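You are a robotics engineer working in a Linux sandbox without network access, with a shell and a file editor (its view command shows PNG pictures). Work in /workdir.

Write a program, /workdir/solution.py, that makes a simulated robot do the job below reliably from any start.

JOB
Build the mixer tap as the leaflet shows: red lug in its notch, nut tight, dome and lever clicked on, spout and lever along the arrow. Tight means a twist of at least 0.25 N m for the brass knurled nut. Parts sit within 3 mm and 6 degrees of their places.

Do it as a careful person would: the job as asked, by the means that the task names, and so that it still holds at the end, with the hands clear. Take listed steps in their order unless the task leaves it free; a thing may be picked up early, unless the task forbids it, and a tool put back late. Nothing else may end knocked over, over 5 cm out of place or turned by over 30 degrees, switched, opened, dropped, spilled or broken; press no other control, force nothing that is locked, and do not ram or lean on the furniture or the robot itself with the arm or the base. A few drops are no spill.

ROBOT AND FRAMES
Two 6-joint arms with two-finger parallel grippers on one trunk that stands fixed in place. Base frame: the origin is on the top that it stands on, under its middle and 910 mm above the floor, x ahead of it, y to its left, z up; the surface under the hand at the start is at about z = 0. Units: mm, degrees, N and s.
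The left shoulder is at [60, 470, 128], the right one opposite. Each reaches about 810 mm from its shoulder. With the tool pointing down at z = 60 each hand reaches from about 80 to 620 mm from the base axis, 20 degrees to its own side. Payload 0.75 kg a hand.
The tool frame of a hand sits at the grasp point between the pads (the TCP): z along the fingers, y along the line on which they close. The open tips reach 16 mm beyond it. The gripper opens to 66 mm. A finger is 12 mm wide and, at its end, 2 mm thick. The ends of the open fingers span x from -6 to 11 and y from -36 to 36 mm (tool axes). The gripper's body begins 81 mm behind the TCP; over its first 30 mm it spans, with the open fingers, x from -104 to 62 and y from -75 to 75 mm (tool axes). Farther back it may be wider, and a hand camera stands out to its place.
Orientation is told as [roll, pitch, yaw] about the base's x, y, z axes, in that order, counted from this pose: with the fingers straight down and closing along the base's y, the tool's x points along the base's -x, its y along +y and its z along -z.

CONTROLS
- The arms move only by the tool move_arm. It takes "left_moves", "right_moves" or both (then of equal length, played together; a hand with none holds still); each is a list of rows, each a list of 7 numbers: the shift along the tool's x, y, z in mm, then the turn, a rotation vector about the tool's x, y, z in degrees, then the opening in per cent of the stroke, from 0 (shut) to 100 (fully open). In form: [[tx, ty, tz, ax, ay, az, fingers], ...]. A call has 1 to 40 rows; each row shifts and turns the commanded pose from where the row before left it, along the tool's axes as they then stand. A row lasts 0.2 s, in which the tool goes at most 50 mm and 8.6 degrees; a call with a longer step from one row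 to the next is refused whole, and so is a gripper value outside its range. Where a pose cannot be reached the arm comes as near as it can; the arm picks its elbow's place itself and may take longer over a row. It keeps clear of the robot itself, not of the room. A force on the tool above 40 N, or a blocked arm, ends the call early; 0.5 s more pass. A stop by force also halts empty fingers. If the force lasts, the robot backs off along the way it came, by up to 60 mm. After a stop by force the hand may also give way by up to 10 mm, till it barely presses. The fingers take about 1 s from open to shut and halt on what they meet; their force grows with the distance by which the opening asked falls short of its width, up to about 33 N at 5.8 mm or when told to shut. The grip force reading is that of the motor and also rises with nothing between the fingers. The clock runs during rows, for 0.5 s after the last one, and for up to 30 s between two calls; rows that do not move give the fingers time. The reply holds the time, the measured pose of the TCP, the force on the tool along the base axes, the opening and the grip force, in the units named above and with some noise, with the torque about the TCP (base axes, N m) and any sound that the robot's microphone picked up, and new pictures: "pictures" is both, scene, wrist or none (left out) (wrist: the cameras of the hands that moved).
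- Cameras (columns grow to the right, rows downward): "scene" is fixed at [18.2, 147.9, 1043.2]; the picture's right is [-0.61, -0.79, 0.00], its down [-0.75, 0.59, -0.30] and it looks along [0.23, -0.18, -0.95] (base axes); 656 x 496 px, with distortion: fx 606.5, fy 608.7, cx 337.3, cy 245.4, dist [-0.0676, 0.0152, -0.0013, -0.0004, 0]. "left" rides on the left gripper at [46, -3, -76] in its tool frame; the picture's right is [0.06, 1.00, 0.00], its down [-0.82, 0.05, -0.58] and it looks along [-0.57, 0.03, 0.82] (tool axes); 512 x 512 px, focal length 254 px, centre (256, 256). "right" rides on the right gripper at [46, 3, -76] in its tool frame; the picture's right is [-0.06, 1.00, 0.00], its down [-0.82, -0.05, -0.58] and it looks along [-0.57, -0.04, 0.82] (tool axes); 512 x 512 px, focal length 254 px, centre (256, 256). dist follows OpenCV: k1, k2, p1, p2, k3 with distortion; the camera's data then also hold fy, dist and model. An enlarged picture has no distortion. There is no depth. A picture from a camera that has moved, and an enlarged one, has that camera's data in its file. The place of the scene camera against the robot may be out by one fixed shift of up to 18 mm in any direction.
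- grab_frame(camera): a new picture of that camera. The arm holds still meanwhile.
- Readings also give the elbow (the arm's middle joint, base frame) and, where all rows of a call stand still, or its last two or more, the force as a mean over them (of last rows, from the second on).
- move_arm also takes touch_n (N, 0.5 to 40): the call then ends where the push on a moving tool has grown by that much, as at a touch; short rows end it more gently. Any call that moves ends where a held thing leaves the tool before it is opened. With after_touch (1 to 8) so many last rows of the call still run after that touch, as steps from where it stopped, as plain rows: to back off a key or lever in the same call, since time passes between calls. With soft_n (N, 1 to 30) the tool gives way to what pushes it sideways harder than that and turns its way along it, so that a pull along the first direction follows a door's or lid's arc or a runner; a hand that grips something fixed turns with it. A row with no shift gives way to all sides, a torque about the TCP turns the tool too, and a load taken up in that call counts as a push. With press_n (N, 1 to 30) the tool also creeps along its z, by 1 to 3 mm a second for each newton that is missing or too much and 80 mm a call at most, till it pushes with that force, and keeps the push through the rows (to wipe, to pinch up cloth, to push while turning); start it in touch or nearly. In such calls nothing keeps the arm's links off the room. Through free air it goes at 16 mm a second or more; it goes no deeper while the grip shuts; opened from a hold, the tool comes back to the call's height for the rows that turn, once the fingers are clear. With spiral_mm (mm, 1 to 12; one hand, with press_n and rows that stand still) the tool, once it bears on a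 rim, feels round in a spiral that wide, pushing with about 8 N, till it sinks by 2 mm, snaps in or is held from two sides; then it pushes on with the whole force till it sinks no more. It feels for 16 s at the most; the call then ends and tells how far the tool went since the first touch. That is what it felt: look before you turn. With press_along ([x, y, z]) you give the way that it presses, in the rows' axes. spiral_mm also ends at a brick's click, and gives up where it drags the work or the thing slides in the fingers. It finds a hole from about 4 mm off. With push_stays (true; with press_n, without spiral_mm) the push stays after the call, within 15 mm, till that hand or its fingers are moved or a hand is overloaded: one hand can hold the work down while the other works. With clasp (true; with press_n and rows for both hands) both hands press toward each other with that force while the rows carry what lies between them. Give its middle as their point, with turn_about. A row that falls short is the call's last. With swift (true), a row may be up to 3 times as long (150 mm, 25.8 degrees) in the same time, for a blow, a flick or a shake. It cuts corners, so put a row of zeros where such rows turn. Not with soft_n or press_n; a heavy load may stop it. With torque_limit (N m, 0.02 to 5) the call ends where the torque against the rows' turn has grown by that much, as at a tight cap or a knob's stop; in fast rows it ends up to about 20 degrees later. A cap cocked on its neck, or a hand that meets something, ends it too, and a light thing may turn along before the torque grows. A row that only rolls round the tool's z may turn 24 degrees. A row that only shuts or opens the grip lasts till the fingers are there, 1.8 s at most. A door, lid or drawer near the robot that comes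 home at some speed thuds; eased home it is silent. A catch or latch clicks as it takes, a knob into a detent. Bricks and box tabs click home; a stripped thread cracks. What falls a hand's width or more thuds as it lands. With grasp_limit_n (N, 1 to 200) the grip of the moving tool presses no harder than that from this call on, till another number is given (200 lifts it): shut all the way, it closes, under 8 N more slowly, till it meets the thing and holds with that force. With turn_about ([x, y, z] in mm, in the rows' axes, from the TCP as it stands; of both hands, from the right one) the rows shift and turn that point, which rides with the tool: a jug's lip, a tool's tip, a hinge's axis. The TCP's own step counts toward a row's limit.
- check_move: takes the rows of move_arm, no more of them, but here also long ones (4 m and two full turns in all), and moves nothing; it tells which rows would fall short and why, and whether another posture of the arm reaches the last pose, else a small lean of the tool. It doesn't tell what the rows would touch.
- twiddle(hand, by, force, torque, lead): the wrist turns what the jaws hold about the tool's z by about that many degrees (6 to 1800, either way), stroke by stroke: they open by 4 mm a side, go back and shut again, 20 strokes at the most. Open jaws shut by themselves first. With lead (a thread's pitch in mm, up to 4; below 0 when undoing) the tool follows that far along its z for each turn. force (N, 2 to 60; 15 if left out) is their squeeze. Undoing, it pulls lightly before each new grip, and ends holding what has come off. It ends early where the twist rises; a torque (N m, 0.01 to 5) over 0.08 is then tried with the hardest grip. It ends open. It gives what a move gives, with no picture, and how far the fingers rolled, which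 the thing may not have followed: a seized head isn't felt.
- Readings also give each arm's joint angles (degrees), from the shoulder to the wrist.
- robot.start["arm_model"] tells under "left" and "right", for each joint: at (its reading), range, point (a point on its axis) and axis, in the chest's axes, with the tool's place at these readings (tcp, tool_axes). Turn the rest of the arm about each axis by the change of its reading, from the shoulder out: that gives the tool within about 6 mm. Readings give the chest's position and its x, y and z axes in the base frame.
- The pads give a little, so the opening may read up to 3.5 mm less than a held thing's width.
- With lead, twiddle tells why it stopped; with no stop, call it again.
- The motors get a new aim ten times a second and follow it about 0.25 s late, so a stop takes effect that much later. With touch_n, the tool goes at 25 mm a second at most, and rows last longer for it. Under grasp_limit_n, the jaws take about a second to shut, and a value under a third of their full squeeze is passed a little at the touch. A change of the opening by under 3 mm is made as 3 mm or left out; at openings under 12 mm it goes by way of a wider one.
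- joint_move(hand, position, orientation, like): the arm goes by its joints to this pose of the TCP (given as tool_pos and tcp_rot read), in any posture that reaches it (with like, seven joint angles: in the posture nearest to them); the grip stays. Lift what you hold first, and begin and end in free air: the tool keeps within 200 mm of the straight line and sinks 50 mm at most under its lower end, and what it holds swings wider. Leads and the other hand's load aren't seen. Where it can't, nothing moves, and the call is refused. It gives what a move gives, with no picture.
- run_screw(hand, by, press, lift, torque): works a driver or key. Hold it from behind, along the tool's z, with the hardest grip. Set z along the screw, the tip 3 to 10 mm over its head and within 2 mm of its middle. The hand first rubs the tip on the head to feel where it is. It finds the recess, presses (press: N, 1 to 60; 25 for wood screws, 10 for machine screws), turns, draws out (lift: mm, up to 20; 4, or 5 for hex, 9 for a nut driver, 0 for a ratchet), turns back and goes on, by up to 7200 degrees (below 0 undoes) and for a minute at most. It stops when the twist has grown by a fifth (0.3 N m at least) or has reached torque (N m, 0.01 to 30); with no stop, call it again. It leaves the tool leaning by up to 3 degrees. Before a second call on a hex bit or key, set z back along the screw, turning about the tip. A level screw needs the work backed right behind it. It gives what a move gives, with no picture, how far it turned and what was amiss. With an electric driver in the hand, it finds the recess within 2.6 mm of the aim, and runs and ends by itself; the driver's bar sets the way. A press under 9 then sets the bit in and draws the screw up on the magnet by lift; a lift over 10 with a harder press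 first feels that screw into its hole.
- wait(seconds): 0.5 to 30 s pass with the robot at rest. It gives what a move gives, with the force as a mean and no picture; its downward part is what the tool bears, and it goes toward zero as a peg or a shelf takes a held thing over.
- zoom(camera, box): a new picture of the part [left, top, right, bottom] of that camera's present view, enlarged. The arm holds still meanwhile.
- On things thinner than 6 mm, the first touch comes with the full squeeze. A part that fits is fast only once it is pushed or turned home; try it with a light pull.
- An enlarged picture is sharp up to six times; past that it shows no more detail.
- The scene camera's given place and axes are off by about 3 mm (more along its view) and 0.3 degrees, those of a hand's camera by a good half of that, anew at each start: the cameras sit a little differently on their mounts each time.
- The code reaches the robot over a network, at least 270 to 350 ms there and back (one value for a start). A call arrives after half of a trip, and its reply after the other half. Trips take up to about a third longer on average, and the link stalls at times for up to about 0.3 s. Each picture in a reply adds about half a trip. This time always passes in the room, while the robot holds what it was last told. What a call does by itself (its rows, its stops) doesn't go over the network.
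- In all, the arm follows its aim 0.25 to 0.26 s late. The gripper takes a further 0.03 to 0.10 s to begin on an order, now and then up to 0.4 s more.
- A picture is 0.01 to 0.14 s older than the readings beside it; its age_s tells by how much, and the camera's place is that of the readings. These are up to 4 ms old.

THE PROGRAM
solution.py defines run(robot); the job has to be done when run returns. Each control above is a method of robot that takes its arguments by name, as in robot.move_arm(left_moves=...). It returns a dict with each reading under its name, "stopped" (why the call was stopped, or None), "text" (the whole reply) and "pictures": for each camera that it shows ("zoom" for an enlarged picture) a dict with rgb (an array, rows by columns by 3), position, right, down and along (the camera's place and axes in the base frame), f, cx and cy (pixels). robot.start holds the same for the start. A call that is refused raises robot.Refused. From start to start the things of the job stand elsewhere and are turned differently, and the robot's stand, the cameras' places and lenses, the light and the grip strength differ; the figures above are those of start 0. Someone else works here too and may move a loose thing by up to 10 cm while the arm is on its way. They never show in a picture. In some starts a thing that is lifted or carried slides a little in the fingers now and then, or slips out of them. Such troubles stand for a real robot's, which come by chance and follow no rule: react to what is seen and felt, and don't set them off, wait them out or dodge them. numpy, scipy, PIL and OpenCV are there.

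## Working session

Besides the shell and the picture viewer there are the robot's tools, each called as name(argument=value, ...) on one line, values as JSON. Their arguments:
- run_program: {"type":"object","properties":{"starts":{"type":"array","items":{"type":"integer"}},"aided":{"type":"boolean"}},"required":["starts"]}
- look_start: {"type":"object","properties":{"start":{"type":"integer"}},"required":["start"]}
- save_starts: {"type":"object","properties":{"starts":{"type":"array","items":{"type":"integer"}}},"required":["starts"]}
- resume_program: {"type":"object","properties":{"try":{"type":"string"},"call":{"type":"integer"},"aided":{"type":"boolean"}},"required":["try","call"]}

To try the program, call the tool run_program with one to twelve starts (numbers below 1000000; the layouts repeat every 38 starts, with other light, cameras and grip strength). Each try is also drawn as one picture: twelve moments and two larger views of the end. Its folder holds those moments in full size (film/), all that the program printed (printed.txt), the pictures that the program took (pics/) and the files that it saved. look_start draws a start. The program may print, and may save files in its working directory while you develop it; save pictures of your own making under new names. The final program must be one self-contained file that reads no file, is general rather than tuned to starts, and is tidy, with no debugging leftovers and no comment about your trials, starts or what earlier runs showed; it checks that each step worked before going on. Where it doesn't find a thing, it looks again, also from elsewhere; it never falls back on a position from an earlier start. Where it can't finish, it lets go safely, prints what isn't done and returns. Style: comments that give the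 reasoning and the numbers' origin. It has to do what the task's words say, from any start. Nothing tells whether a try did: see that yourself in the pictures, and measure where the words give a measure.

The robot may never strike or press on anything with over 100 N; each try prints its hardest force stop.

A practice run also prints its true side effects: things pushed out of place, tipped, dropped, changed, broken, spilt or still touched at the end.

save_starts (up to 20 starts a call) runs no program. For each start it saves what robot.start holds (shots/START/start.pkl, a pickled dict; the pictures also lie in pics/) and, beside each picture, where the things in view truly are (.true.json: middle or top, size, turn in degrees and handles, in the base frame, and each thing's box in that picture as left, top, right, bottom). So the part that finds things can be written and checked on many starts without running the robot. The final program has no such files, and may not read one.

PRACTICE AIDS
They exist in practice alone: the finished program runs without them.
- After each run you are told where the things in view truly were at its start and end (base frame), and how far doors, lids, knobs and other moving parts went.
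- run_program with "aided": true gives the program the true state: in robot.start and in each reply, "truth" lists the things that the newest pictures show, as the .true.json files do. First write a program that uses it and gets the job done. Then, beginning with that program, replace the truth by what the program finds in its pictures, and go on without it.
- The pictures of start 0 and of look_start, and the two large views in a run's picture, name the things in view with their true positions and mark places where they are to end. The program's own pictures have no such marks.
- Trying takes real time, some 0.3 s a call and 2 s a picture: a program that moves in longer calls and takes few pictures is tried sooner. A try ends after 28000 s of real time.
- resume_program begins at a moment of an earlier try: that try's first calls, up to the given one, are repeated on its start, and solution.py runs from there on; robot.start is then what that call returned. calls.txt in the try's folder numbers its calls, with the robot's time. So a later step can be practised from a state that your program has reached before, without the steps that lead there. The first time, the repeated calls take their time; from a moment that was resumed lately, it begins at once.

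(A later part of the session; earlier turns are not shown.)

```bash
cd /workdir; cat src/d_arm.py src/e_parts.py
```

```text
# ---------------------------------------------------------------------------------------------
# The arms
# ---------------------------------------------------------------------------------------------
DOWN = frame(axes=np.diag([-1.0, 1.0, -1.0]))  # the tool's axes at roll = pitch = yaw = 0
STROKE = 66.0
WRIST_TO_TOOL = np.array([[0.0, 0, 1], [0, 1, 0], [-1, 0, 0]])


def _about(k, degrees):
    c, s = np.cos(np.radians(degrees)), np.sin(np.radians(degrees))
    i, j = (k + 1) % 3, (k + 2) % 3
    axes = np.eye(3)
    axes[i, i], axes[i, j], axes[j, i], axes[j, j] = c, -s, s, c
    return axes


class Linkage:
    """Kinematics of one arm, from the robot's arm model: waist, shoulder, elbow and a wrist
    whose three axes meet. The left arm's waist and rolls count the other way round."""

    MOVING = [0, 1, 3, 4, 5, 6]  # the model's third joint is fixed

    def __init__(self, model, chest):
        points = np.array(model["point"], float) + chest
        self.shoulder, elbow, wrist = points[1], points[3], points[5]
        self.upper = np.linalg.norm(elbow - self.shoulder)
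        self.fore = np.linalg.norm(wrist - elbow)
        self.hand = np.linalg.norm(np.add(model["tcp"], chest) - wrist)
        self.crank = angle_between(elbow - self.shoulder, Z) * np.sign(
            np.cross(Z, elbow - self.shoulder) @ model["axis"][1]) - model["at"][1]
        self.sense = np.sign(model["axis"][0][2])
        self.limits = np.array(model["range"], float)[self.MOVING].T

    def joints(self, q):
        """Elbow, wrist and the tool's pose."""
        plane = _about(2, self.sense * q[0])
        elbow = self.shoulder + self.upper * (plane @ _about(1, q[1] + self.crank))[:, 2]
        fore = plane @ _about(1, q[1] + q[2] - 90)
        wrist = elbow + self.fore * fore[:, 0]
        axes = fore @ _about(0, self.sense * q[3]) @ _about(1, q[4]) @ _about(0, self.sense * q[5])
        return elbow, wrist, frame(wrist + self.hand * axes[:, 0], axes @ WRIST_TO_TOOL)

    def tool(self, q):
        return self.joints(q)[2]

    def solve(self, pose, near=None):
        """Joint angles for a pose, limits aside, or None beyond reach. The wrist bends downward,
        unless angles are given to stay near to."""
        out = pose[:3, 3] - self.hand * pose[:3, 2] - self.shoulder
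        span = np.linalg.norm(out)
        if not abs(self.upper - self.fore) + 1 < span < self.upper + self.fore - 1:
            return None
        lift = np.arccos((span ** 2 + self.upper ** 2 - self.fore ** 2) / (2 * span * self.upper))
        bend = np.arccos((span ** 2 - self.upper ** 2 - self.fore ** 2) / (2 * self.fore * self.upper))
        lean = angle_between(out, Z) - np.degrees(lift)
        q = np.array([self.sense * bearing(out), lean - self.crank, np.degrees(bend) + self.crank])
        rest = (_about(2, bearing(out)) @ _about(1, q[1] + q[2] - 90)).T @ pose[:3, :3] @ WRIST_TO_TOOL.T
        ways = [np.r_[q, self.sense * bearing((-s * rest[2, 0], s * rest[1, 0])),
                      s * angle_between(rest[:, 0], X),
                      self.sense * bearing((s * rest[0, 2], s * rest[0, 1]))] for s in (1, -1)]
        if near is None:
            return ways[0]
        return min((near + wrap(way - near) for way in ways), key=lambda way: np.abs(way - near).sum())

    def margin(self, q):
        """Degrees to the nearest joint limit."""
        return -1.0 if q is None else min((q - self.limits[0]).min(), (self.limits[1] - q).min())


def steps_along(poses, speed, spin):
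    """Shifts and turns, as move_arm takes them, that lead through the poses in straight lines."""
    steps = []
    for a, b in zip(poses, poses[1:]):
        way = untwist(inv(a) @ b)
        n = int(max(np.linalg.norm(way[:3]) / speed, np.linalg.norm(way[3:]) / spin)) + 1
        steps += [np.r_[carry(turn(way[3:], -k / n), way[:3]), way[3:]] / n for k in range(n)]
    return steps


def finger_edges(gap):
    """Outline of the fingers as the hand's camera sees it, in the tool's axes. The corners were
    triangulated from pictures at several openings."""
    wires = []
    for side in (1, -1):
        back, nose, tip, heel, root = [(x, side * (gap / 2 + y), z) for x, y, z in (
            (19.5, 25.9, -39), (8.25, 1.9, 16), (8.25, 0, 15.9), (-1.5, 0, 15.8), (-27.5, 7.9, -55))]
        wires += [Wire([back, nose]), Wire([tip, heel], 2.0), Wire([heel, root])]
    return wires


class Trouble(Exception):
    """A step has gone wrong; it may be tried again."""


class Missing(Trouble):
    """The thing of this name is not where it should be."""


class Lost(Exception):
    """The job cannot go on."""


class Hand:
    """One arm with its gripper and camera. All poses are true ones: the joints' zero errors and
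    the camera's seat, once measured, are applied to the readings and taken off the commands."""

    # A joint stays behind its command, by friction. These degrees are a good half of what small
    # moves show: the rest creeps away, and too much would make the corrections overshoot.
    DRAG = np.array([0.08, 0.38, 0.22, 0.05, 0.08, 0.05])

    def __init__(self, robot, name):
        self.robot, self.name = robot, name
        self.side = 1 if name == "left" else -1
        self.links = Linkage(robot.start["arm_model"][name], robot.start["chest position"][2] * Z)
        self.park = self.links.solve(shift(300, 470 * self.side, 300) @ DOWN)
        self.zero = np.zeros(6)
        self.lag = np.zeros(6)
        self.opening = STROKE
        self.load = None  # name of the part in the fingers
        self.hold = None  # its pose in the tool's axes
        self.width = None  # its width between the pads
        self.snaps = 0  # how many were heard so far
        self.read(robot.start)
        # The camera's place as the task gives it. A picture's stated pose is this one, carried by
        # the readings, plus a fixed error; so a picture also tells the readings of its moment.
        self.nominal = frame_zx((46.46, -2.78 * self.side, -76.1),
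                                (-0.574, 0.0343 * self.side, 0.8181), (0.0597 * self.side, 0.9982, 0))
        self.mount = self.nominal
        stated = View(robot.start["pictures"][name]).pose
        carried = self.links.tool(self.q) @ self.nominal
        self.stated_error = carried[:3, 3] - stated[:3, 3], carried[:3, :3] @ stated[:3, :3].T

    def read(self, reply):
        self.reply = reply
        self.gap = reply[self.name + "_finger_gap"]
        self.force = np.array(reply.get(self.name + "_mean force", reply[self.name + "_force"]))
        self.torque = np.array(reply[self.name + "_wrist_torque"])
        self.snaps += bool(re.search("heard:.*(snap|click)", reply["text"]))
        axes = Rotation.from_euler("xyz", reply[self.name + "_tcp_rot"], degrees=True).as_matrix()
        self.q = np.array(reply[self.name + "_joint angles"])[Linkage.MOVING]
        self._refine(frame(reply[self.name + "_tool_pos"], axes) @ DOWN)

    def _refine(self, pose):
        """The pose is read more finely than the joints (0.1 degree is 0.7 mm at arm's length)."""
        q = self.links.solve(pose, self.q)
        if q is not None and np.abs(q - self.q).max() < 2:
            self.q = q

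    @property
    def joints(self):
        return self.q + self.zero

    @property
    def pose(self):
        return self.links.tool(self.joints)

    def move(self, steps, **options):
        """Rows of shifts and turns, at the present opening. Gives the reason of a stop, or None."""
        rows = np.column_stack([steps, np.full(len(steps), 100 * self.opening / STROKE)])
        for part in np.array_split(rows, (len(rows) + 39) // 40):
            self.read(self.robot.move_arm(**{self.name + "_moves": part.tolist()}, **options))
            heard(self)  #DBG
            if self.reply["stopped"]:
                self.lag = np.zeros(6)
                return self.reply["stopped"]
        return None

    def follow(self, path, speed=35.0, spin=8.0, **options):
        """Go through these joint angles, speed mm and spin degrees a row at most. Each joint is
        told to go on by its drag. Gives True where a limit among the options ended the move."""
        here, lag, aims = self.q, self.lag, [self.q + self.lag]
        for q in path:
            way = q - self.zero - here
            lag = np.where(np.abs(way) > 0.07, np.sign(way) * self.DRAG, lag)
            here = q - self.zero
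            aims.append(here + lag)
        steps = steps_along([self.links.tool(q) for q in aims], speed, spin)
        stopped = self.move(steps + [np.zeros(6)], **options)
        if stopped and not (options and "grew" in stopped):
            raise Trouble(stopped)
        if not stopped:
            self.lag = np.clip(aims[-1] - self.q, -self.DRAG, self.DRAG)
        return bool(stopped)

    def line(self, goal, speed=10.0):
        """Go to a pose in a straight line."""
        path = straight(self.links, self.joints, goal, speed, speed / 3)
        if path is None:
            raise Trouble("a pose is out of reach")
        self.follow(path, speed * 1.6, min(speed / 2, 8))

    def settle(self, goal, within=1.0, point=(0, 0, 0)):
        """Correct by the readings until a point that rides with the tool is where the goal has
        it. Height counts a third. The joints move in steps of up to 1 mm, so it may take tries."""
        for _ in range(8):
            miss = np.r_[(carry(self.pose, point) - carry(goal, point)) * [1, 1, 0.33],
                         0.7 * rotvec(inv(goal) @ self.pose)]
            if np.linalg.norm(miss) < within:
                break
            self.line(goal, 6.0)

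    def press(self, way, newtons, rows, turned=0.0, **options):
        """Push along a direction of the base frame, turning about it by so many degrees."""
        along = self.links.tool(self.q)[:3, :3].T @ way
        self.move([np.r_[0, 0, 0, along * turned / rows]] * rows, press_n=float(newtons),
                  press_along=along.tolist(), **options)
        self.lag = np.zeros(6)

    def grip(self, opening):
        self.opening = opening
        if self.move(np.zeros((3, 6))):
            self.move(np.zeros((3, 6)))  # a stop by force halts the fingers, and takes the load off

    def look(self, points=None, border=6.0):
        """A picture; with points, an enlarged one that holds them and a border (mm) round them."""
        if points is None:
            return self.view(self.robot.grab_frame(camera=self.name)["pictures"][self.name])
        local = carry(inv(self.pose @ self.mount), points)
        local = np.vstack([local + border * way for way in (X, -X, Y, -Y, Z, -Z)])
        pixels = np.clip(256 + 254 * local[:, :2] / np.maximum(local[:, 2:], 20), 0, 512)
        half = int(np.clip(np.ptp(pixels, axis=0).max() / 2, 48, 256))
        u, v = np.clip((pixels.min(0) + pixels.max(0)) / 2, half, 512 - half).astype(int).tolist()
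        box = [u - half, v - half, u + half, v + half]
        return self.view(self.robot.zoom(camera=self.name, box=box)["pictures"]["zoom"])

    def view(self, picture):
        stated = View(picture).pose
        offset, axes = self.stated_error
        self._refine(frame(stated[:3, 3] + offset, axes @ stated[:3, :3]) @ inv(self.nominal))
        view = View(picture, self.pose @ self.mount)
        view.hand, view.q = self, self.q
        for side in (1, -1):
            # Each finger's outline, 2 mm generous, continued out of the picture.
            outline = [(x, side * (self.gap / 2 + y), z) for x, y, z in (
                (10, -2, 18), (21, 26, -37), (31, 26, -45), (31, 150, -45), (-60, 150, -70),
                (-60, 8, -70), (-28, 6, -55), (-3, -2, 17))]
            cv2.fillPoly(view.free, [view.project(carry(self.pose, outline)).astype(np.int32)], 0)
        return view


def straight(links, q, goal, speed, spin):
    """Joint angles along the straight line from the posture q to a pose, or None."""
    start = links.tool(q)
    way = untwist(inv(start) @ goal)
    n = int(max(np.linalg.norm(way[:3]) / speed, np.linalg.norm(way[3:]) / spin)) + 1
    path = [q]
    for k in range(1, n + 1):
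        path.append(links.solve(start @ twist(way * k / n), path[-1]))
        if links.margin(path[-1]) < 0:
            return None
    return path[1:]


def swing(links, q, goal, speed=28.0, spin=7.0):
    """Joint angles of an even move of all joints, in steps that fit into one row each."""
    poses = [links.tool(q + (goal - q) * k / 8) for k in range(9)]
    steps = np.array([untwist(inv(a) @ b) for a, b in zip(poses, poses[1:])])
    n = int(8.5 * max(np.linalg.norm(steps[:, :3], axis=1).max() / speed,
                      np.linalg.norm(steps[:, 3:], axis=1).max() / spin)) + 1
    return [q + (goal - q) * k / n for k in range(1, n + 1)]


# ---------------------------------------------------------------------------------------------
# The parts, as measured in enlarged pictures from several sides. Each has its origin in the
# middle of its underside and its z along the tap's axis; arrow, spout and blade point along x.
# ---------------------------------------------------------------------------------------------
def dot(x, y, z, radius):
    return Wire([(x, y, z) + radius * heading(a) for a in range(0, 361, 45)], 2.0, face=Z)


ARROW = [(x, y - 45.4, 0) for x, y in ((115.5, -3.8), (145, -3.8), (145, -13.7), (165.5, 0),
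                                       (145, 13.7), (145, 3.8), (115.5, 3.8), (115.5, -3.8))]
TUBE = shift(26, 0, 28.3) @ turn(Y, 90 - 24.9)  # the spout's tube runs along this z
SHEET = turn(Y, 28)  # the leaflet leans back
SHAPES = {
    # The block's origin is on its top, under the brass body; the notch looks along -y.
    "block": [Box((-60, -80, -36.5), (180, 80, 0)), Wire(ARROW, 1.5, face=Z),
              Lathe([(29, 0, .5), (29, 7.2, .7), (27.5, 8.6, .5), (22, 8.61, .5)]),
              Lathe([(22, 8.6, 0), (22, 16.6, .8), (22, 52.8, .8), (22, 64, .3), (21, 65, .5),
                     (21, 92.2, .7), (20.2, 93, .3)],
                    [(0, 8.6, 0), (0, 64.2, 0), (19, 64.21, .5), (19, 93, 1)])],
    "spout": [Lathe([(27.2, 0, 1), (27.2, 54, 1)], [(22.7, 0, 1.2), (22.7, 54, 1.2)], outline=.7),
              Lathe([(9.7, 0, 0), (9.7, 162, 0)], at=TUBE, outline=.7),
              Lathe([(11.4, 69.5, .8), (11.4, 77.2, .4), (12.7, 79.2, .4), (12.7, 112.7, .8),
                     (9.6, 115.7, .8)], at=shift(185.3), outline=.7)],
    # Barrel with its blue foot, collar, square stem, red lug and the red stripe over it.
    "cartridge": [Lathe([(17.6, 0, .7), (17.6, 12, 1.5), (17.6, 39, .3), (16.6, 40, .3)]),
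                  Lathe([(12.1, 40, .6), (12.1, 47.2, .3), (11.3, 48, .3)]),
                  Box((-4.5, -4.5, 48), (4.5, 4.5, 65.2), 1.2),
                  Box((-3.5, -21, 21.5), (3.5, -17, 27.8), 1.5),
                  Box((-2, -17.9, 27.8), (2, -12, 40.3), 1.5)],
    "nut": [Lathe([(24.2, 0, 1), (24.35, 27.4, .6), (23.75, 28, 1)],
                  [(21.9, 0, 1), (21.9, 24.5, 0), (13.45, 24.51, .6), (13.45, 27.5, .7),
                   (13.95, 28, 1)], outline=.7)],
    "dome": [Lathe([(27.6, 0, .7), (27.5, 44, 0), (27.3, 46.2, 0), (23.5, 52.6, 0), (16.01, 54.5, 0)],
                   [(25.3, 0, 1), (25.3, 41.5, 0), (16, 49.5, .6), (16, 54.5, 1.5)], outline=.7)],
    "lever": [Lathe([(22.5, 0, .7), (22.5, 20.9, 1), (19.5, 24, .6)], outline=.4),
              Box((0, -9, -5.2), (76.4, 9, 0), at=shift(22, 0, 22.2) @ turn(Y, -12.1)),
              dot(8, 5, 24, 2.35), dot(8, -5, 24, 2.35)],
    # Things to keep clear of: the leaflet with its printed grid, and the post of the spout's rest.
    "leaflet": [Box((0, -210, 0), (3, 210, 300), at=SHEET)]
    + [Wire(carry(SHEET, [(0, y, 8), (0, y, 272)])) for y in range(-200, 201, 100)]
    + [Wire(carry(SHEET, [(0, -200, z), (0, 200, z)])) for z in (8, 140, 272)],
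    "post": [Box((-15, -15, 0), (15, 15, 70))],
}
SKINS = {name: skin_of(shapes) for name, shapes in SHAPES.items()}
BLOCK_TOP = 66.0
```

```bash
cd /workdir; cat src/f_calib.py src/g_room.py src/h_grasp.py
```

```text
# ---------------------------------------------------------------------------------------------
# Calibration
# ---------------------------------------------------------------------------------------------
def doubt(mm, degrees, about=np.eye(4)):
    """Covariance of a shape's shift and turn, from deviations in and about the axes of a frame
    that is given in the shape's own."""
    both = np.zeros((6, 6))
    both[:3, :3] = both[3:, 3:] = about[:3, :3]
    both[:3, 3:] = np.radians(np.cross(about[:3, 3], about[:3, :3].T).T)
    return both @ np.diag(np.r_[np.ones(3) * mm, np.ones(3) * degrees] ** 2) @ both.T


def seat_camera(hand, views):
    """The camera sits up to 3 mm off its nominal place; the open fingers in its pictures tell where."""
    bare = [copy.copy(view) for view in views]
    for view in bare:
        view.pose, view.free = hand.nominal, np.ones_like(view.free)
    fit = fit_shape(finger_edges(STROKE), bare, np.eye(4), doubt((1.6, 1.2, 1.8), 0.15), reach=4.5)
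    log(hand.name, 'seat', untwist(fit.pose), round(fit.score, 2))  #DBG
    hand.mount = inv(fit.pose) @ hand.nominal


def zero_joints(hands, sightings, block):
    """Find the joints' zero errors and the block's pose from sightings: pairs of a view and the
    block's fit in it. Gives that pose and each sighting's miss, in standard deviations."""
    # The errors are large at the wrist only; the block may tip by 3 degrees over the board's edge.
    spread = np.r_[[50, 50, 4, 2.5, 2.5, 20], np.tile([0.7, 0.5, 0.5, 3, 3, 3], 2)]
    seen = [(view, inv(view.pose) @ fit.pose,
             np.linalg.inv(np.linalg.cholesky(fit.cov + doubt((0.4, 0.4, 0.5), (0.25, 0.25, 0.15)))))
            for view, fit in sightings]

    def misses(p):
        back, zeros = inv(block @ twist(p[:6])), dict(zip(hands, p[6:].reshape(2, 6)))
        return np.concatenate([p / spread] + [
            whiten @ untwist(back @ view.hand.links.tool(view.q + zeros[view.hand]) @ view.hand.mount @ pose)
            for view, pose, whiten in seen])

    p = least_squares(misses, np.zeros(len(spread)), loss="soft_l1", f_scale=2.0).x
    for hand, zero in zip(hands, p[6:].reshape(2, 6)):
        hand.zero = zero
    return block @ twist(p[:6]), np.sqrt((misses(p)[len(p):].reshape(-1, 6) ** 2).mean(1))


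def aimed(hand, target, distance, azimuth, slant, row=120):
    """Tool pose from which the camera sees the target in this row of its picture. The line of
    sight is slant degrees off straight down; the fingers lie toward the azimuth."""
    sight = turn(Z, azimuth) @ turn(Y, -slant)
    camera = sight @ turn(Y, -np.degrees(np.arctan((256 - row) / 254))) @ frame_zx((0, 0, 0), -Z, Y)
    camera[:3, 3] = target + distance * sight[:3, 2]
    return camera @ inv(hand.mount)


# ---------------------------------------------------------------------------------------------
# Keeping clear: the hand and arm as balls, the room as solids
# ---------------------------------------------------------------------------------------------
# Rows of x, y, z, radius in the tool's axes; a finger's y counts from its pad.
FINGER = np.array([(x, y, z, r) for xs, y, z, r in (
    ((-1, 4, 8), 1.5, 14.5, 1.5), ((-3, 3, 8), 3, 7, 3), ((-3, 7), 5, -3, 5), ((-6, 7), 8, -16, 8),
    ((-10, 7), 14, -33, 12), ((-14, 6), 20, -55, 16)) for x in xs])
GRIPPER = np.array([(x, y, -99, 20) for x in (-25, 8, 42) for y in (-57, -20, 20, 57)]
                   + [(46, 0, -80, 16), (-55, 0, -103, 22), (-84, 0, -105, 26), (-90, 0, -130, 26)]
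                   + [(0, 0, z, 45) for z in (-135, -170, -200)])
# The trunk with its foot, and the arms' bases.
FIXTURES = [Lathe([(48, 0, 0), (48, 30, 0)]), Lathe([(25, 0, 0), (25, 900, 0)])] + [
    Lathe([(75, 0, 0), (75, 170, 0)], at=shift(60, y)) for y in (470, -470)]
BOARD_TOP = 9.0


def arm_balls(hand, q, gap):
    elbow, wrist, tool = hand.links.joints(q)
    finger = FINGER + [0, gap / 2, 0, 0]
    balls = np.vstack([finger, finger * [1, -1, 1, 1], GRIPPER])
    balls[:, :3] = carry(tool, balls[:, :3])
    return np.vstack([balls, np.column_stack([np.linspace(elbow, wrist, 6), np.full(6, 42)])])


def load_balls(name, pose):
    return np.column_stack([carry(pose, SKINS[name]), np.zeros(len(SKINS[name]))])


class Room:
    """Where things are, as far as is known, and how freely an arm moves among them."""

    def __init__(self, hands):
        self.hands = hands
        self.poses = {}

    def gauge(self, hand, skip=(), floor=BOARD_TOP):
        """A function that gives the clearance of each ball from all but the skipped things. Only
        one arm works at a time; the other one is parked."""
        other = self.hands[hand is self.hands[0]]
        beside = arm_balls(other, other.park, STROKE)[2 * len(FINGER) - 2:]
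        solids = [(shape, inv(shape.at)) for shape in FIXTURES] + [
            (shape, inv(pose @ shape.at)) for name, pose in self.poses.items()
            if name not in skip and name != hand.load
            for shape in SHAPES[name] if not isinstance(shape, Wire)]

        def clearance(balls):
            points = balls[..., :3]
            apart = (cdist(points.reshape(-1, 3), beside[:, :3]) - beside[:, 3]).min(1) - 15
            return np.min([points[..., 2] - floor, apart.reshape(points.shape[:-1])] + [
                shape.distance(carry(back, points)) for shape, back in solids], 0) - balls[..., 3]

        return clearance

    def route(self, hand, goal, skip=()):
        """Joint angles of a way to the posture. Where the even swing is not clear by 25 mm (less
        near its ends, if they are tighter), it leads over postures with the arm raised."""
        clearance = self.gauge(hand, skip)

        def free(path):
            balls = [arm_balls(hand, q, max(hand.gap, hand.opening)) for q in path]
            if hand.load:
                balls = [np.vstack([own, load_balls(hand.load, hand.links.tool(q) @ hand.hold)])
                         for own, q in zip(balls, path)]
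            room = clearance(np.array(balls))
            return (room - np.minimum(np.minimum(room[0], room[-1]) - 2, 25)).min()

        def raised(q, by):
            return np.clip(q + [0, -by, 0, 0, by * np.cos(np.radians(q[3])) / 2, 0],
                           hand.links.limits[0] + 5, hand.links.limits[1] - 5)

        best = -np.inf, None
        for first, last in sorted(itertools.product((0, 6, 14, 25, 40), repeat=2), key=sum):
            stops = [hand.joints, raised(hand.joints, first), raised(goal, last), goal]
            path = stops[:1]
            for stop in stops[1:]:
                if np.abs(stop - path[-1]).max() > 0.01:
                    path += swing(hand.links, path[-1], stop)
            best = max(best, (free(path), path[1:]), key=lambda found: found[0])
            if best[0] >= 0:
                break
        return best[1] if best[0] > -14 else None


def strain(links, q):
    """Cost of a posture: endless near a joint's limit, near full stretch, or with the wrist so
    straight that its two rolls line up."""
    if q is None:
        return np.inf
    spare = np.array([links.margin(q) - 3, q[2] - links.crank - 14, q[4] - 18])
    if spare.min() < 0:
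        return np.inf
    return np.maximum(1 - spare / [15, 22, 20], 0) ** 2 @ [2, 4, 2] + (q[3] / 90) ** 2 + (q[5] / 200) ** 2


# ---------------------------------------------------------------------------------------------
# Choosing a grasp
# ---------------------------------------------------------------------------------------------
PADS = np.array([1.5, 0, 6])  # the middle of the pads, in the tool's axes: 10 mm behind the tips
# Width between the pads, and the height of their middle on the part: so high that the fingertips
# stay clear of the spout's tube, the body's rim and the dome.
GRIPS = {"spout": (54.4, 54), "cartridge": (35.2, 40), "nut": (48.7, 15), "dome": (55.2, 32),
         "lever": (45, 14)}
# The pads let a part swing about the line on which they close from about 0.15 N m on. The spout
# (3 N) is therefore held in line with its tube, or by the tube at its centre of gravity.
BALANCE = 60.0  # mm along the tube

Grasp = namedtuple("Grasp", "cost tool width opening")  # tool: its pose in the part's axes
Way = namedtuple("Way", "cost poses")  # poses of a part, from hovering to set down


def across(height, azimuth, lean):
    """Tool across a part's axis, leaning about the line on which the fingers close. With a lean
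    below 0 the fingers point toward the azimuth, away from the camera."""
    return shift(z=height) @ turn(Z, azimuth) @ turn(Y, lean) @ DOWN @ shift(*-PADS)


def grasps(name):
    """The grasps across a part's axis, the most upright ones first."""
    width, height = GRIPS[name]
    found = []
    for azimuth, lean in itertools.product(
            range(0, 360, 15), (0, -8, -16, -25, -35, -45, -55, -65, 10, 20, 32, 45, 55, 65)):
        off_x = abs(wrap(2 * azimuth)) / 2  # at 90 the fingers close along the part's x
        if {"spout": off_x == 90 and abs(lean) < 40, "lever": off_x <= 45}.get(name, True):
            found.append(Grasp((lean / 22) ** 2, across(height, azimuth, lean), width,
                               min(STROKE, width + 22)))
    return sorted(found, key=lambda grasp: grasp.cost)


def tube_grasps():
    """The spout from its side, where the pads' width takes the ring's push. The camera faces the
    ring, and sees it the better the more the fingers point toward it."""
    found = []
    for roll, lean in itertools.product((50, 60, 70, 80, 90, 105), (-30, -20, -10, 0, 12)):
        for side in (1, -1):
            tool = (TUBE @ shift(z=BALANCE) @ turn(Z, side * roll) @ frame_zx((0, 0, 0), X, Z)
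                    @ turn(Y, lean) @ shift(*-PADS) @ shift(z=-2))
            found.append(Grasp(2 + ((lean + 25) / 20) ** 2 + ((roll - 70) / 25) ** 2, tool, 19.4, 34))
    return found


def nozzle_grasps():
    return [Grasp((lean / 22) ** 2, shift(185.3) @ across(105, azimuth, lean), 25.4, 46)
            for lean in (0, -12, -25, 15) for azimuth in (0, 30, -30, 180, 150, 210)]


class Reach:
    """Costs of tool poses for one hand, by posture and by how tight the room is there."""

    def __init__(self, room, hand, skip=(), floor=BOARD_TOP, margin=0.0):
        self.hand, self.clearance, self.margin = hand, room.gauge(hand, skip, floor), margin
        self.known = {}

    def cost(self, poses, gap=STROKE):
        """The highest cost among poses that follow one another; endless if a joint has to jump."""
        worst, last = 0.0, None
        for pose in poses:
            key = (gap, *np.round(pose[:3].ravel() + 1e-4, 2))
                self.known[key] = self._cost(pose, gap)
            cost, q = self.known[key]
            if cost == np.inf or last is not None and np.abs(q - last).max() > 50:
                return np.inf
            worst, last = max(worst, cost), q
        return worst

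    def _cost(self, pose, gap):
        q = self.hand.links.solve(pose)
        cost = strain(self.hand.links, q)
        if cost < np.inf:
            room = self.clearance(arm_balls(self.hand, q, gap)) - self.margin
            fingers, rest = room[:2 * len(FINGER)].min(), room[2 * len(FINGER):].min()
            cost += np.inf if fingers < 1 or rest < 4 else (
                3 * max(1 - fingers / 8, 0) ** 2 + 4 * max(1 - rest / 30, 0) ** 2)
        return cost, q


def floor_under(name, pose):
    """Height of the board or the top under the place where the part is taken."""
    points = carry(pose, SKINS[name])
    place = carry(pose @ TUBE, BALANCE * Z) if name == "spout" else carry(pose, GRIPS[name][1] * Z)
    return np.clip(points[np.linalg.norm((points - place)[:, :2], axis=1) < 45, 2].min(), -4, BOARD_TOP)


def choose_grasp(room, name, ways, skip=()):
    """The cheapest (hand, grasp, way) with which the part can be taken where it is and brought
    along one of the ways, or None. skip names what the fingers may come close to on the way."""
    pose, best = room.poses[name], (np.inf, None)
    floor = floor_under(name, pose)
    options = grasps(name) + (tube_grasps() if name == "spout" else [])
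    for hand in room.hands:
        here, there = Reach(room, hand, [name], floor), Reach(room, hand, [name, *skip], floor)
        for grasp in options:
            tool = pose @ grasp.tool
            if grasp.cost < best[0] and tool[2, 2] < -0.4:
                cost = grasp.cost + here.cost([tool @ shift(z=-45), tool, shift(z=30) @ tool], grasp.opening)
                for way in ways:
                    if cost + way.cost < best[0]:
                        total = cost + way.cost + there.cost((at @ grasp.tool for at in way.poses), grasp.opening)
                        best = min(best, (total, (hand, grasp, way)), key=lambda found: found[0])
    log('choose', name, best[0], best[1] and (best[1][0].name, best[1][1].width, 'lean', angle_between(best[1][1].tool[:3, 2], -Z).round(), 'way', round(best[1][2].cost, 1)))  #DBG
    return best[1]


def choose_stroke(room, name, options, low, degrees, skip):
    """The (hand, grasp, arc) with which a part on the tap is best taken, brought down to the pose
    low and turned there toward so many degrees; or None. A unit of cost weighs as 12 degrees."""
    best = -np.inf, None
    for hand in room.hands:
        reach = Reach(room, hand, [name, *skip])
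        for grasp in options:
            tool = room.poses[name] @ grasp.tool
            cost = reach.cost([tool @ shift(z=-45), tool, low @ grasp.tool], grasp.opening)
            arc = 0.0
            while cost < np.inf:
                if abs(arc) >= min(abs(degrees), 15):
                    merit = abs(arc) + 60 * (arc == degrees) - 12 * (grasp.cost + cost)
                    best = max(best, (merit, (hand, grasp, arc)), key=lambda found: found[0])
                if arc == degrees:
                    break
                before, arc = arc, arc + np.clip(degrees - arc, -15, 15)
                arc = degrees if abs(arc - degrees) < 1e-6 else arc
                cost = max(cost, reach.cost((low @ turn(Z, a) @ grasp.tool for a in (before, arc)), grasp.opening))
    log('stroke', name, round(degrees), best[0], best[1] and (best[1][0].name, 'lean', angle_between(best[1][1].tool[:3, 2], -Z).round(), 'arc', round(best[1][2])))  #DBG
    return best[1]
```

```bash
cd /workdir; cat src/i_search.py src/j_bench.py
```

```text
# ---------------------------------------------------------------------------------------------
# Searching the top: all pictures are laid onto level planes, where a thing's edges coincide
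# at their true height while shadows and things at other heights blur
# ---------------------------------------------------------------------------------------------
CELL, LEVEL = 2.5, 6.0
UPRIGHT, OVER, SIDE, FLANK = np.eye(4), turn(X, 180), turn(X, 90), turn(X, -90)
# How each thing may lie, and the steps in which its heading is tried (some 4 mm at its far end).
STANCES = {
    "block": [(UPRIGHT, 3)], "leaflet": [(UPRIGHT, 2)], "post": [(UPRIGHT, 10)],
    "spout": [(UPRIGHT, 4), (SIDE @ turn(Z, -4), 4), (FLANK @ turn(Z, 4), 4)],
    "cartridge": [(UPRIGHT, 360), (SIDE, 12)],
    "nut": [(UPRIGHT, 360), (OVER, 360), (SIDE, 15)],
    "dome": [(UPRIGHT, 360), (OVER, 360), (SIDE, 12)],
    "lever": [(UPRIGHT, 8), (OVER @ turn(Y, 12), 8), (SIDE, 8), (FLANK, 8)],
}


def middle_of(name, pose):
    return carry(pose, (SKINS[name].min(0) + SKINS[name].max(0)) / 2)


def resting(name, stance, floor):
    """The thing in this stance on a level floor, its middle over the origin."""
    x, y, _ = middle_of(name, stance)
    return shift(-x, -y, floor - carry(stance, SKINS[name])[:, 2].min()) @ stance


class Ground:
    """The edges of many views over a patch of the top, between two corners."""

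    def __init__(self, views, low, high):
        self.views, self.low = views, np.array(low, float)
        axes = [np.arange(a, b, CELL) for a, b in zip(low, high)]
        self.cells = np.stack(np.meshgrid(*axes, [0.0], indexing="ij"), -1)[:, :, 0]
        self.logs = [cv2.GaussianBlur(np.log(view.rgb.astype(np.float32) + 25), (0, 0), 0.7)
                     for view in views]
        self.levels = {}

    def level(self, k):
        """Evidence of an edge in each of 8 directions, at the k-th height. Directions are
        averaged as doubled angles, in which those that disagree cancel. Steep views count most."""
        if k not in self.levels:
            points = self.cells + k * LEVEL * Z
            total, cover = 0, 0.3
            for view, image in zip(self.views, self.logs):
                pixels = view.project(points)
                weight = cv2.erode(view.shows(pixels).astype(np.uint8), np.ones((5, 5))) * np.maximum(
                    unit(view.pose[:3, 3] - points)[..., 2], 0).astype(np.float32) ** 4
                flat = sample(image, pixels)
                gx, gy = (cv2.Sobel(flat, -1, j, 1 - j, scale=0.25) for j in (0, 1))
                xx, yy, xy = (cv2.transform(g, np.full((1, 3), 1 / 3)) for g in (gx * gx, gy * gy, gx * gy))
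                total = total + weight * (xx - yy + 2j * xy) / (xx + yy + 0.12 ** 2)
                cover = cover + weight
            self.levels[k] = [np.pad(np.real(total / cover * np.exp(-1j * np.pi * d / 4)).astype(np.float32), 110)
                              for d in range(8)]
        return self.levels[k]

    def match(self, name, pose, headings):
        """For each cell the best score of the thing's edges, as seen from above, and its heading.
        The edges are grouped by direction and by end, and the groups' roots are averaged: one
        strong line is then worth little unless the rest shows as well."""
        points, tangents, weights = seen_edges(placed(SHAPES[name], pose), 2000 * Z, 3.0)
        normals = bearing(tangents.T) + 90
        kinds = np.round(normals / 45) % 4 + 4 * (points[:, np.ptp(points[:, :2], axis=0).argmax()] > 0)
        groups = [np.cumsum(weights * (kinds == kind) * (np.abs(tangents[:, 2]) < 0.7)) for kind in range(8)]
        groups = [np.searchsorted(sums, (np.arange(12) + 0.5) * sums[-1] / 12) for sums in groups if sums[-1] > 3]
        rows, columns = self.cells.shape[:2]
        best, best_heading = np.full((2, rows, columns), -1, np.float32)
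        for angle in headings:
            spots = np.round(carry(turn(Z, angle), points) / [CELL, CELL, LEVEL]).astype(int) + [110, 110, 0]
            directions = np.round((normals + angle) / 22.5).astype(int) % 8
            score = 0
            for group in groups:
                part = sum(self.level(k)[d][i:i + rows, j:j + columns]
                           for (i, j, k), d in zip(spots[group], directions[group]))
                score = score + np.sqrt(np.clip(part / 12, 0, 0.5))
            best_heading[score > best] = angle
            best = np.maximum(best, score)
        return (best / len(groups)) ** 2, best_heading

    def peaks(self, name, floors, solids, count):
        """Likely poses: the best few of each stance, floor and half turn that are clear of the
        solids. The half turns are kept apart because a long thing looks much alike either way."""
        for (stance, step), floor in itertools.product(STANCES[name], floors):
            pose = resting(name, stance, floor)
            clear = clear_of(solids, self.cells + middle_of(name, pose)) > 8
            for first in range(-90, 270, max(step, 180)):
                score, angles = self.match(name, pose, range(first, first + 180, step))
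                score *= clear & (score >= cv2.dilate(score, np.ones((13, 13))))
                for at in zip(*np.unravel_index(np.argsort(-score, None)[:count], score.shape)):
                    if score[at] > 0.05:
                        yield frame(self.cells[at]) @ turn(Z, angles[at]) @ pose

    def candidates(self, name, floors, solids, count=3):
        """The likely poses, each fitted to the seven pictures that show it best; best fit first."""
        fits = []
        for pose in self.peaks(name, floors, solids, count):
            middle = middle_of(name, pose)
            views = best_views(self.views, middle, 7)
            fit = fit_shape(SHAPES[name], views, pose, doubt(5, (12, 12, 8), inv(pose) @ frame(middle)),
                            reach=9, step=3, others=solids, slack=1.1)
            if clear_of(solids, carry(fit.pose, SKINS[name])).min() > -9:
                fits.append(fit)
        return sorted(fits, key=lambda fit: -fit.score * fit.seen / (fit.seen + 60))


def best_views(views, point, count):
    """Those that show the point from nearest and steepest."""
    views = [view for view in views if view.shows(view.project(point))]
    return sorted(views, key=lambda view: ((view.pose[:3, 3] - point) ** 2).sum()
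                  / max(view.pose[2, 3] - point[2], 1))[:count]


def tint(views, points, solids, channel):
    """For each row of points, how strongly red (channel 0) or blue (2) the visible ones look."""
    total, count = 0, 1.0
    for view in views:
        pixels = view.project(points)
        shown = view.shows(pixels) & ~hidden_by(solids, points.reshape(-1, 3), view.pose[:3, 3]).reshape(
            points.shape[:-1])
        colour = np.log(sample(view.rgb, pixels) + 25.0)
        # Red over green, or blue over green, in the logarithm: wood has 0.2 and -0.3.
        total = total + (shown * np.clip((colour[..., channel] - colour[..., 1] - 0.3 + 0.1 * channel) / 0.3, 0, 1)).sum(-1)
        count = count + shown.sum(-1)
    return total / count


def lug_turned(views, pose, solids):
    """The cartridge's pose turned about its axis to where its lug and stripe look reddest, and
    how red that is."""
    marks = [(0, -21.2, 24.5), (0, -19.5, 28), (0, -18.2, 31), (0, -18.2, 36), (0, -16, 40.6), (0, -14, 40.6)]
    turns = [pose @ turn(Z, a) for a in range(0, 360, 3)]
    solids = solids + placed(SHAPES["cartridge"][:3], pose)
    red = tint(views, np.array([carry(turned, marks) for turned in turns]), solids, 0)
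    red = sum(np.roll(red, k) for k in range(-2, 3)) / 5
    return turns[np.argmax(red)], red.max()


def recognise(name, views, poses, solids):
    """The best fit in close views, from these poses. Each is also tried overturned, and tipped
    as over the board's edge."""
    shapes = SHAPES[name][:2] if name == "cartridge" else SHAPES[name]
    own = frame(middle_of(name, np.eye(4)))
    tips = [np.eye(4)] + [turn(heading(a), 22) for a in range(0, 360, 60) if name != "spout"]
    fits = []
    for pose, flip, tip in itertools.product(poses, (UPRIGHT, OVER), tips):
        middle = frame(middle_of(name, pose))
        start = middle @ tip @ inv(middle) @ pose @ own @ flip @ inv(own)
        fits.append(fit_shape(shapes, views, start, doubt(6, 9, own), reach=11, step=3,
                              others=solids, guesses=40, slack=0.4))
    best = max(fits, key=lambda fit: fit.score * fit.seen / (fit.seen + 40))
    log('  recognise', name, [(round(float(f.score), 2), int(tilt(f.pose))) for f in sorted(fits, key=lambda f: -f.score)[:9]])  #DBG
    pose = best.pose
    if name == "cartridge":
        pose, red = lug_turned(views, pose, solids)
        log('  red', red)  #DBG
        if red < 0.15:  # the lug lies underneath
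            lowest = bearing(-pose[2, :2])
            return Fit(pose @ turn(Z, lowest + 90), best.score, best.seen)
    return fit_shape(SHAPES[name], views, pose, doubt(2, 4, own), reach=3, others=solids, slack=0.4)
# ---------------------------------------------------------------------------------------------
# Getting about, and looking
# ---------------------------------------------------------------------------------------------
# Places on the left half of the top that a survey looks down on; each picture spans some
# 700 by 350 mm. The right hand takes their mirror images.
SURVEY = ((200, 390), (350, 300), (180, 190), (330, 90), (230, 0))
WIDER_SURVEY = ((250, 600), (450, 480), (450, 220), (270, 260), (60, 250), (380, 0), (120, 60))
FOUND = 0.28  # right fits find 35 to 75 per cent of the edges, wrong ones under 25


class Bench:
    """Moves the hands through the room, and keeps what is known of it up to date."""

    def __init__(self, robot):
        self.robot = robot
        self.hands = [Hand(robot, "left"), Hand(robot, "right")]
        self.room = Room(self.hands)
        self.poses = self.room.poses
        self.seated = {}  # the parts on the tap, and their poses in the block's axes

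    def travel(self, hand, q, skip=()):
        path = None if q is None else self.room.route(hand, q, skip)
        if path is None:
            raise Trouble(f"the {hand.name} arm finds no clear way")
        if path:
            hand.follow(path)

    def parked(self, hand):
        return np.abs(hand.joints - hand.park).max() < 10

    def park(self, hand):
        if not self.parked(hand):
            self.travel(hand, hand.park)

    def go(self, hand, pose, skip=()):
        self.park(self.hands[hand is self.hands[0]])
        self.travel(hand, None if pose is None else hand.links.solve(pose), skip)

    def solids(self, but=()):
        return FIXTURES + [shape for name, pose in self.poses.items() if name not in but
                           for shape in placed(SHAPES[name], pose) if not isinstance(shape, Wire)]

    def viewpoint(self, hand, points, distance, azimuth, slant, but=None):
        """Cost and pose of the best view near the wished one. Unless but is None, the things
        that it does not name may not hide the points."""
        reach = Reach(self.room, hand, margin=20)
        target = (points.min(0) + points.max(0)) / 2
        solids = [] if but is None else self.solids(but)
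        best = np.inf, None
        for wish, turned, slanted, farther in sorted(
                ((turned / 40) ** 2 + ((slanted - slant) / 15) ** 2 + farther / 40, turned, slanted, farther)
                for turned in range(-160, 181, 20) for slanted in range(0, 57, 8) for farther in (0, 50, 110)):
            if wish > min(best[0], 30):
                break
            pose = aimed(hand, target, distance + farther, azimuth + turned, slanted)
            cost = wish + reach.cost([pose])
            if cost < best[0]:
                cost += 12 * hidden_by(solids, points, carry(pose, hand.mount[:3, 3])).mean()
                best = min(best, (cost, pose), key=lambda found: found[0])
        return best

    def survey(self, hand, places):
        """Pictures from high above these places."""
        views = []
        for x, y in places:
            pose = self.viewpoint(hand, np.array([[x, y, 0.0]]), 390, -90 * hand.side, 0)[1]
            if pose is not None:
                self.go(hand, pose)
                views.append(hand.look())
        return views

    def close_views(self, points, distance, but):
        """Two enlarged pictures of the points, from either side of the arm that sees them best."""
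        target = points.mean(0)

        def wishes(hand):
            outward = bearing(target - hand.links.shoulder)
            return [self.viewpoint(hand, points, distance, outward + aside, 24, but) for aside in (-45, 45)]

        # A hand that is at work already spares the swap of arms.
        hand, spots = min(((hand, wishes(hand)) for hand in self.hands), key=lambda option: sum(
            min(cost, 60) for cost, _ in option[1]) + 5 * self.parked(option[0]))
        views = []
        for _, pose in spots:
            if pose is not None:
                self.go(hand, pose)
                views.append(hand.look(points, 14))
        return views

    # -- the block ------------------------------------------------------------------------------
    def set_block(self, pose):
        self.poses["block"] = pose
        self.poses.update({name: pose @ seat for name, seat in self.seated.items()})

    def tap(self, but=None):
        """The shapes of the block and of what is on it, in its axes."""
        return SHAPES["block"] + [shape for name, seat in self.seated.items() if name != but
                                  for shape in placed(SHAPES[name], seat)]

    def spot_block(self, views):
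        """Finds the block in a survey. Each picture is fitted by itself, which allows for an
        arm whose errors are not yet known. Gives whether it is there."""
        best = FOUND, None
        for pose in Ground(views, (-20, -420), (560, 420)).peaks("block", [BLOCK_TOP - 36.5], FIXTURES, 3):
            fits = [fit_shape(self.tap(), [view], pose, doubt(8, 4, inv(pose) @ view.pose), reach=16,
                              step=4, guesses=60, slack=0.6) for view in best_views(views, pose[:3, 3], 3)]
            score = sum(fit.score * fit.seen for fit in fits) / (sum(fit.seen for fit in fits) + 300)
            best = max(best, (score, pose), key=lambda found: found[0])
        log('spot block', best[0], best[1] is not None and untwist(best[1]))  #DBG
        if best[1] is not None:
            self.set_block(best[1])
        return best[1] is not None

    def find_block(self, hand):
        """Surveys until the block is found. Gives the pictures."""
        other = self.hands[hand is self.hands[0]]
        views = []
        for hand, places in itertools.product((hand, other), (SURVEY, WIDER_SURVEY)):
            fresh = self.survey(hand, [(x, y * hand.side) for x, y in places])
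            views += fresh
            if self.spot_block(fresh):
                return views
        raise Trouble("the block is not to be seen")

    def sight_block(self, hand):
        """Pictures of the block from four sides, each with the block's fit in it."""
        block = self.poses["block"]
        target = carry(block, [(30, 0, 20)])
        outward = bearing(target[0] - hand.links.shoulder)
        views = []
        for aside, slant in ((-60, 24), (0, 28), (70, 24), (140, 0)):
            self.go(hand, self.viewpoint(hand, target, 290, outward + aside, slant)[1])
            views.append(hand.look())
        seat_camera(hand, views)
        sightings = []
        for view in views:
            view.pose = hand.links.tool(view.q + hand.zero) @ hand.mount
            cov = doubt(10, 4, inv(block) @ view.pose)
            fit = max((fit_shape(self.tap(), [view], start, cov, reach=reach, step=4, guesses=200)
                       for start, reach in ((block, 45), (block, 20), *((f.pose, 15) for _, f in sightings[-1:]))),
                      key=lambda fit: fit.score)
            fit = fit_shape(self.tap(), [view], fit.pose, cov, reach=3)
            log(' block', fit.score, untwist(inv(block) @ fit.pose))  #DBG
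            if fit.score > 0.2:
                sightings.append((view, fit))
        return views, sightings

    def calibrate(self):
        """Finds the block, and by it each arm's errors. Gives all the pictures taken meanwhile."""
        views = [hand.view(self.robot.start["pictures"][hand.name]) for hand in self.hands]
        for hand in self.hands:
            self.park(hand)
        sightings = []
        for hand in self.hands:
            own = []
            for _ in range(3):
                views += self.find_block(hand)
                more, own = self.sight_block(hand)
                views += more
                if len(own) >= 3:
                    break
            sightings += own
        block, misses = zero_joints(self.hands, sightings, self.poses["block"])
        block, misses = zero_joints(self.hands, [s for s, miss in zip(sightings, misses) if miss < 6], block)
        log('calibrated', untwist(block), misses, self.hands[0].zero, self.hands[1].zero)  #DBG
        self.set_block(block)
        for view in views:
            view.pose = view.hand.links.tool(view.q + view.hand.zero) @ view.hand.mount
        dump(views, block)  #DBG
        return views

    # -- loose things ---------------------------------------------------------------------------
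    def map_room(self, views):
        """Notes where all loose things are. The plainest come first, so that their edges are not
        taken for those of the others. What isn't found now is searched for when it is needed."""
        facing = [fit for fit in Ground(views, (300, -450), (800, 450)).candidates("leaflet", [5], FIXTURES, 5)
                  if fit.pose[0, 0] > 0]
        if facing:
            self.poses["leaflet"] = shift(*facing[0].pose[:2, 3]) @ turn(Z, yaw(facing[0].pose))
        ground = Ground(views, (0, -540), (580, 540))
        for name in ("spout", "post", "nut", "dome", "cartridge", "lever"):
            if name == "post":
                for fit in ground.candidates(name, [BOARD_TOP], self.solids())[:1]:
                    log('post', fit.score, untwist(fit.pose))  #DBG
                    self.poses[name] = shift(*middle_of(name, fit.pose)[:2], BOARD_TOP) @ turn(Z, yaw(fit.pose))
            else:
                self.confirm(name, ground, (0, BOARD_TOP))

    def confirm(self, name, ground, floors):
        """Looks closely at the likeliest places until the part is recognised. Gives whether it was."""
        fits = ground.candidates(name, floors, self.solids([name, "post"]))
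        for _ in range(4):
            if not fits:
                break
            place = middle_of(name, fits[0].pose)
            near = [np.linalg.norm(middle_of(name, fit.pose) - place) < 45 for fit in fits]
            if self.inspect(name, [fit.pose for fit in itertools.compress(fits, near)][:3]):
                return True
            fits = [fit for fit, done in zip(fits, near) if not done]
        return False

    def inspect(self, name, poses):
        """Looks closely where the part may lie, and notes its pose if it does. Gives whether."""
        self.poses[name] = poses[0]
        points = np.vstack([carry(pose, SKINS[name]) for pose in poses])
        views = self.close_views(points, 280 if name == "spout" else 215, [name])
        fit = recognise(name, views, poses, self.solids([name, "post"]))
        log('inspect', name, fit.score, round(fit.seen), 'mid', middle_of(name, fit.pose).round(), 'tilt', round(tilt(fit.pose)), 'yaw', round(yaw(fit.pose)))  #DBG
        [keep('insp ' + name, view, [(name, fit.pose)]) for view in views]  #DBG
        self.poses[name] = fit.pose
        if fit.score < FOUND or fit.seen < 100:
            del self.poses[name]
        return name in self.poses

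    def search(self, name, near):
        """Finds a part that has been moved or has fallen: round a place first, then all over."""
        self.poses.pop(name, None)
        floors = (0, BOARD_TOP, BLOCK_TOP)
        if near is not None:
            hand = min(self.hands, key=lambda hand: np.linalg.norm(near - hand.links.shoulder))
            views = self.survey(hand, [(near + 100 * heading(a))[:2] for a in range(0, 360, 72)])
            if self.confirm(name, Ground(views, near[:2] - 230, near[:2] + 230), floors):
                return
        views = []
        for places in (SURVEY, WIDER_SURVEY):
            for hand in sorted(self.hands, key=self.parked):
                views += self.survey(hand, [(x, y * hand.side) for x, y in places])
            if self.confirm(name, Ground(views, (-80, -700), (640, 700)), floors):
                return
        raise Lost(f"the {name} is nowhere to be seen")
```

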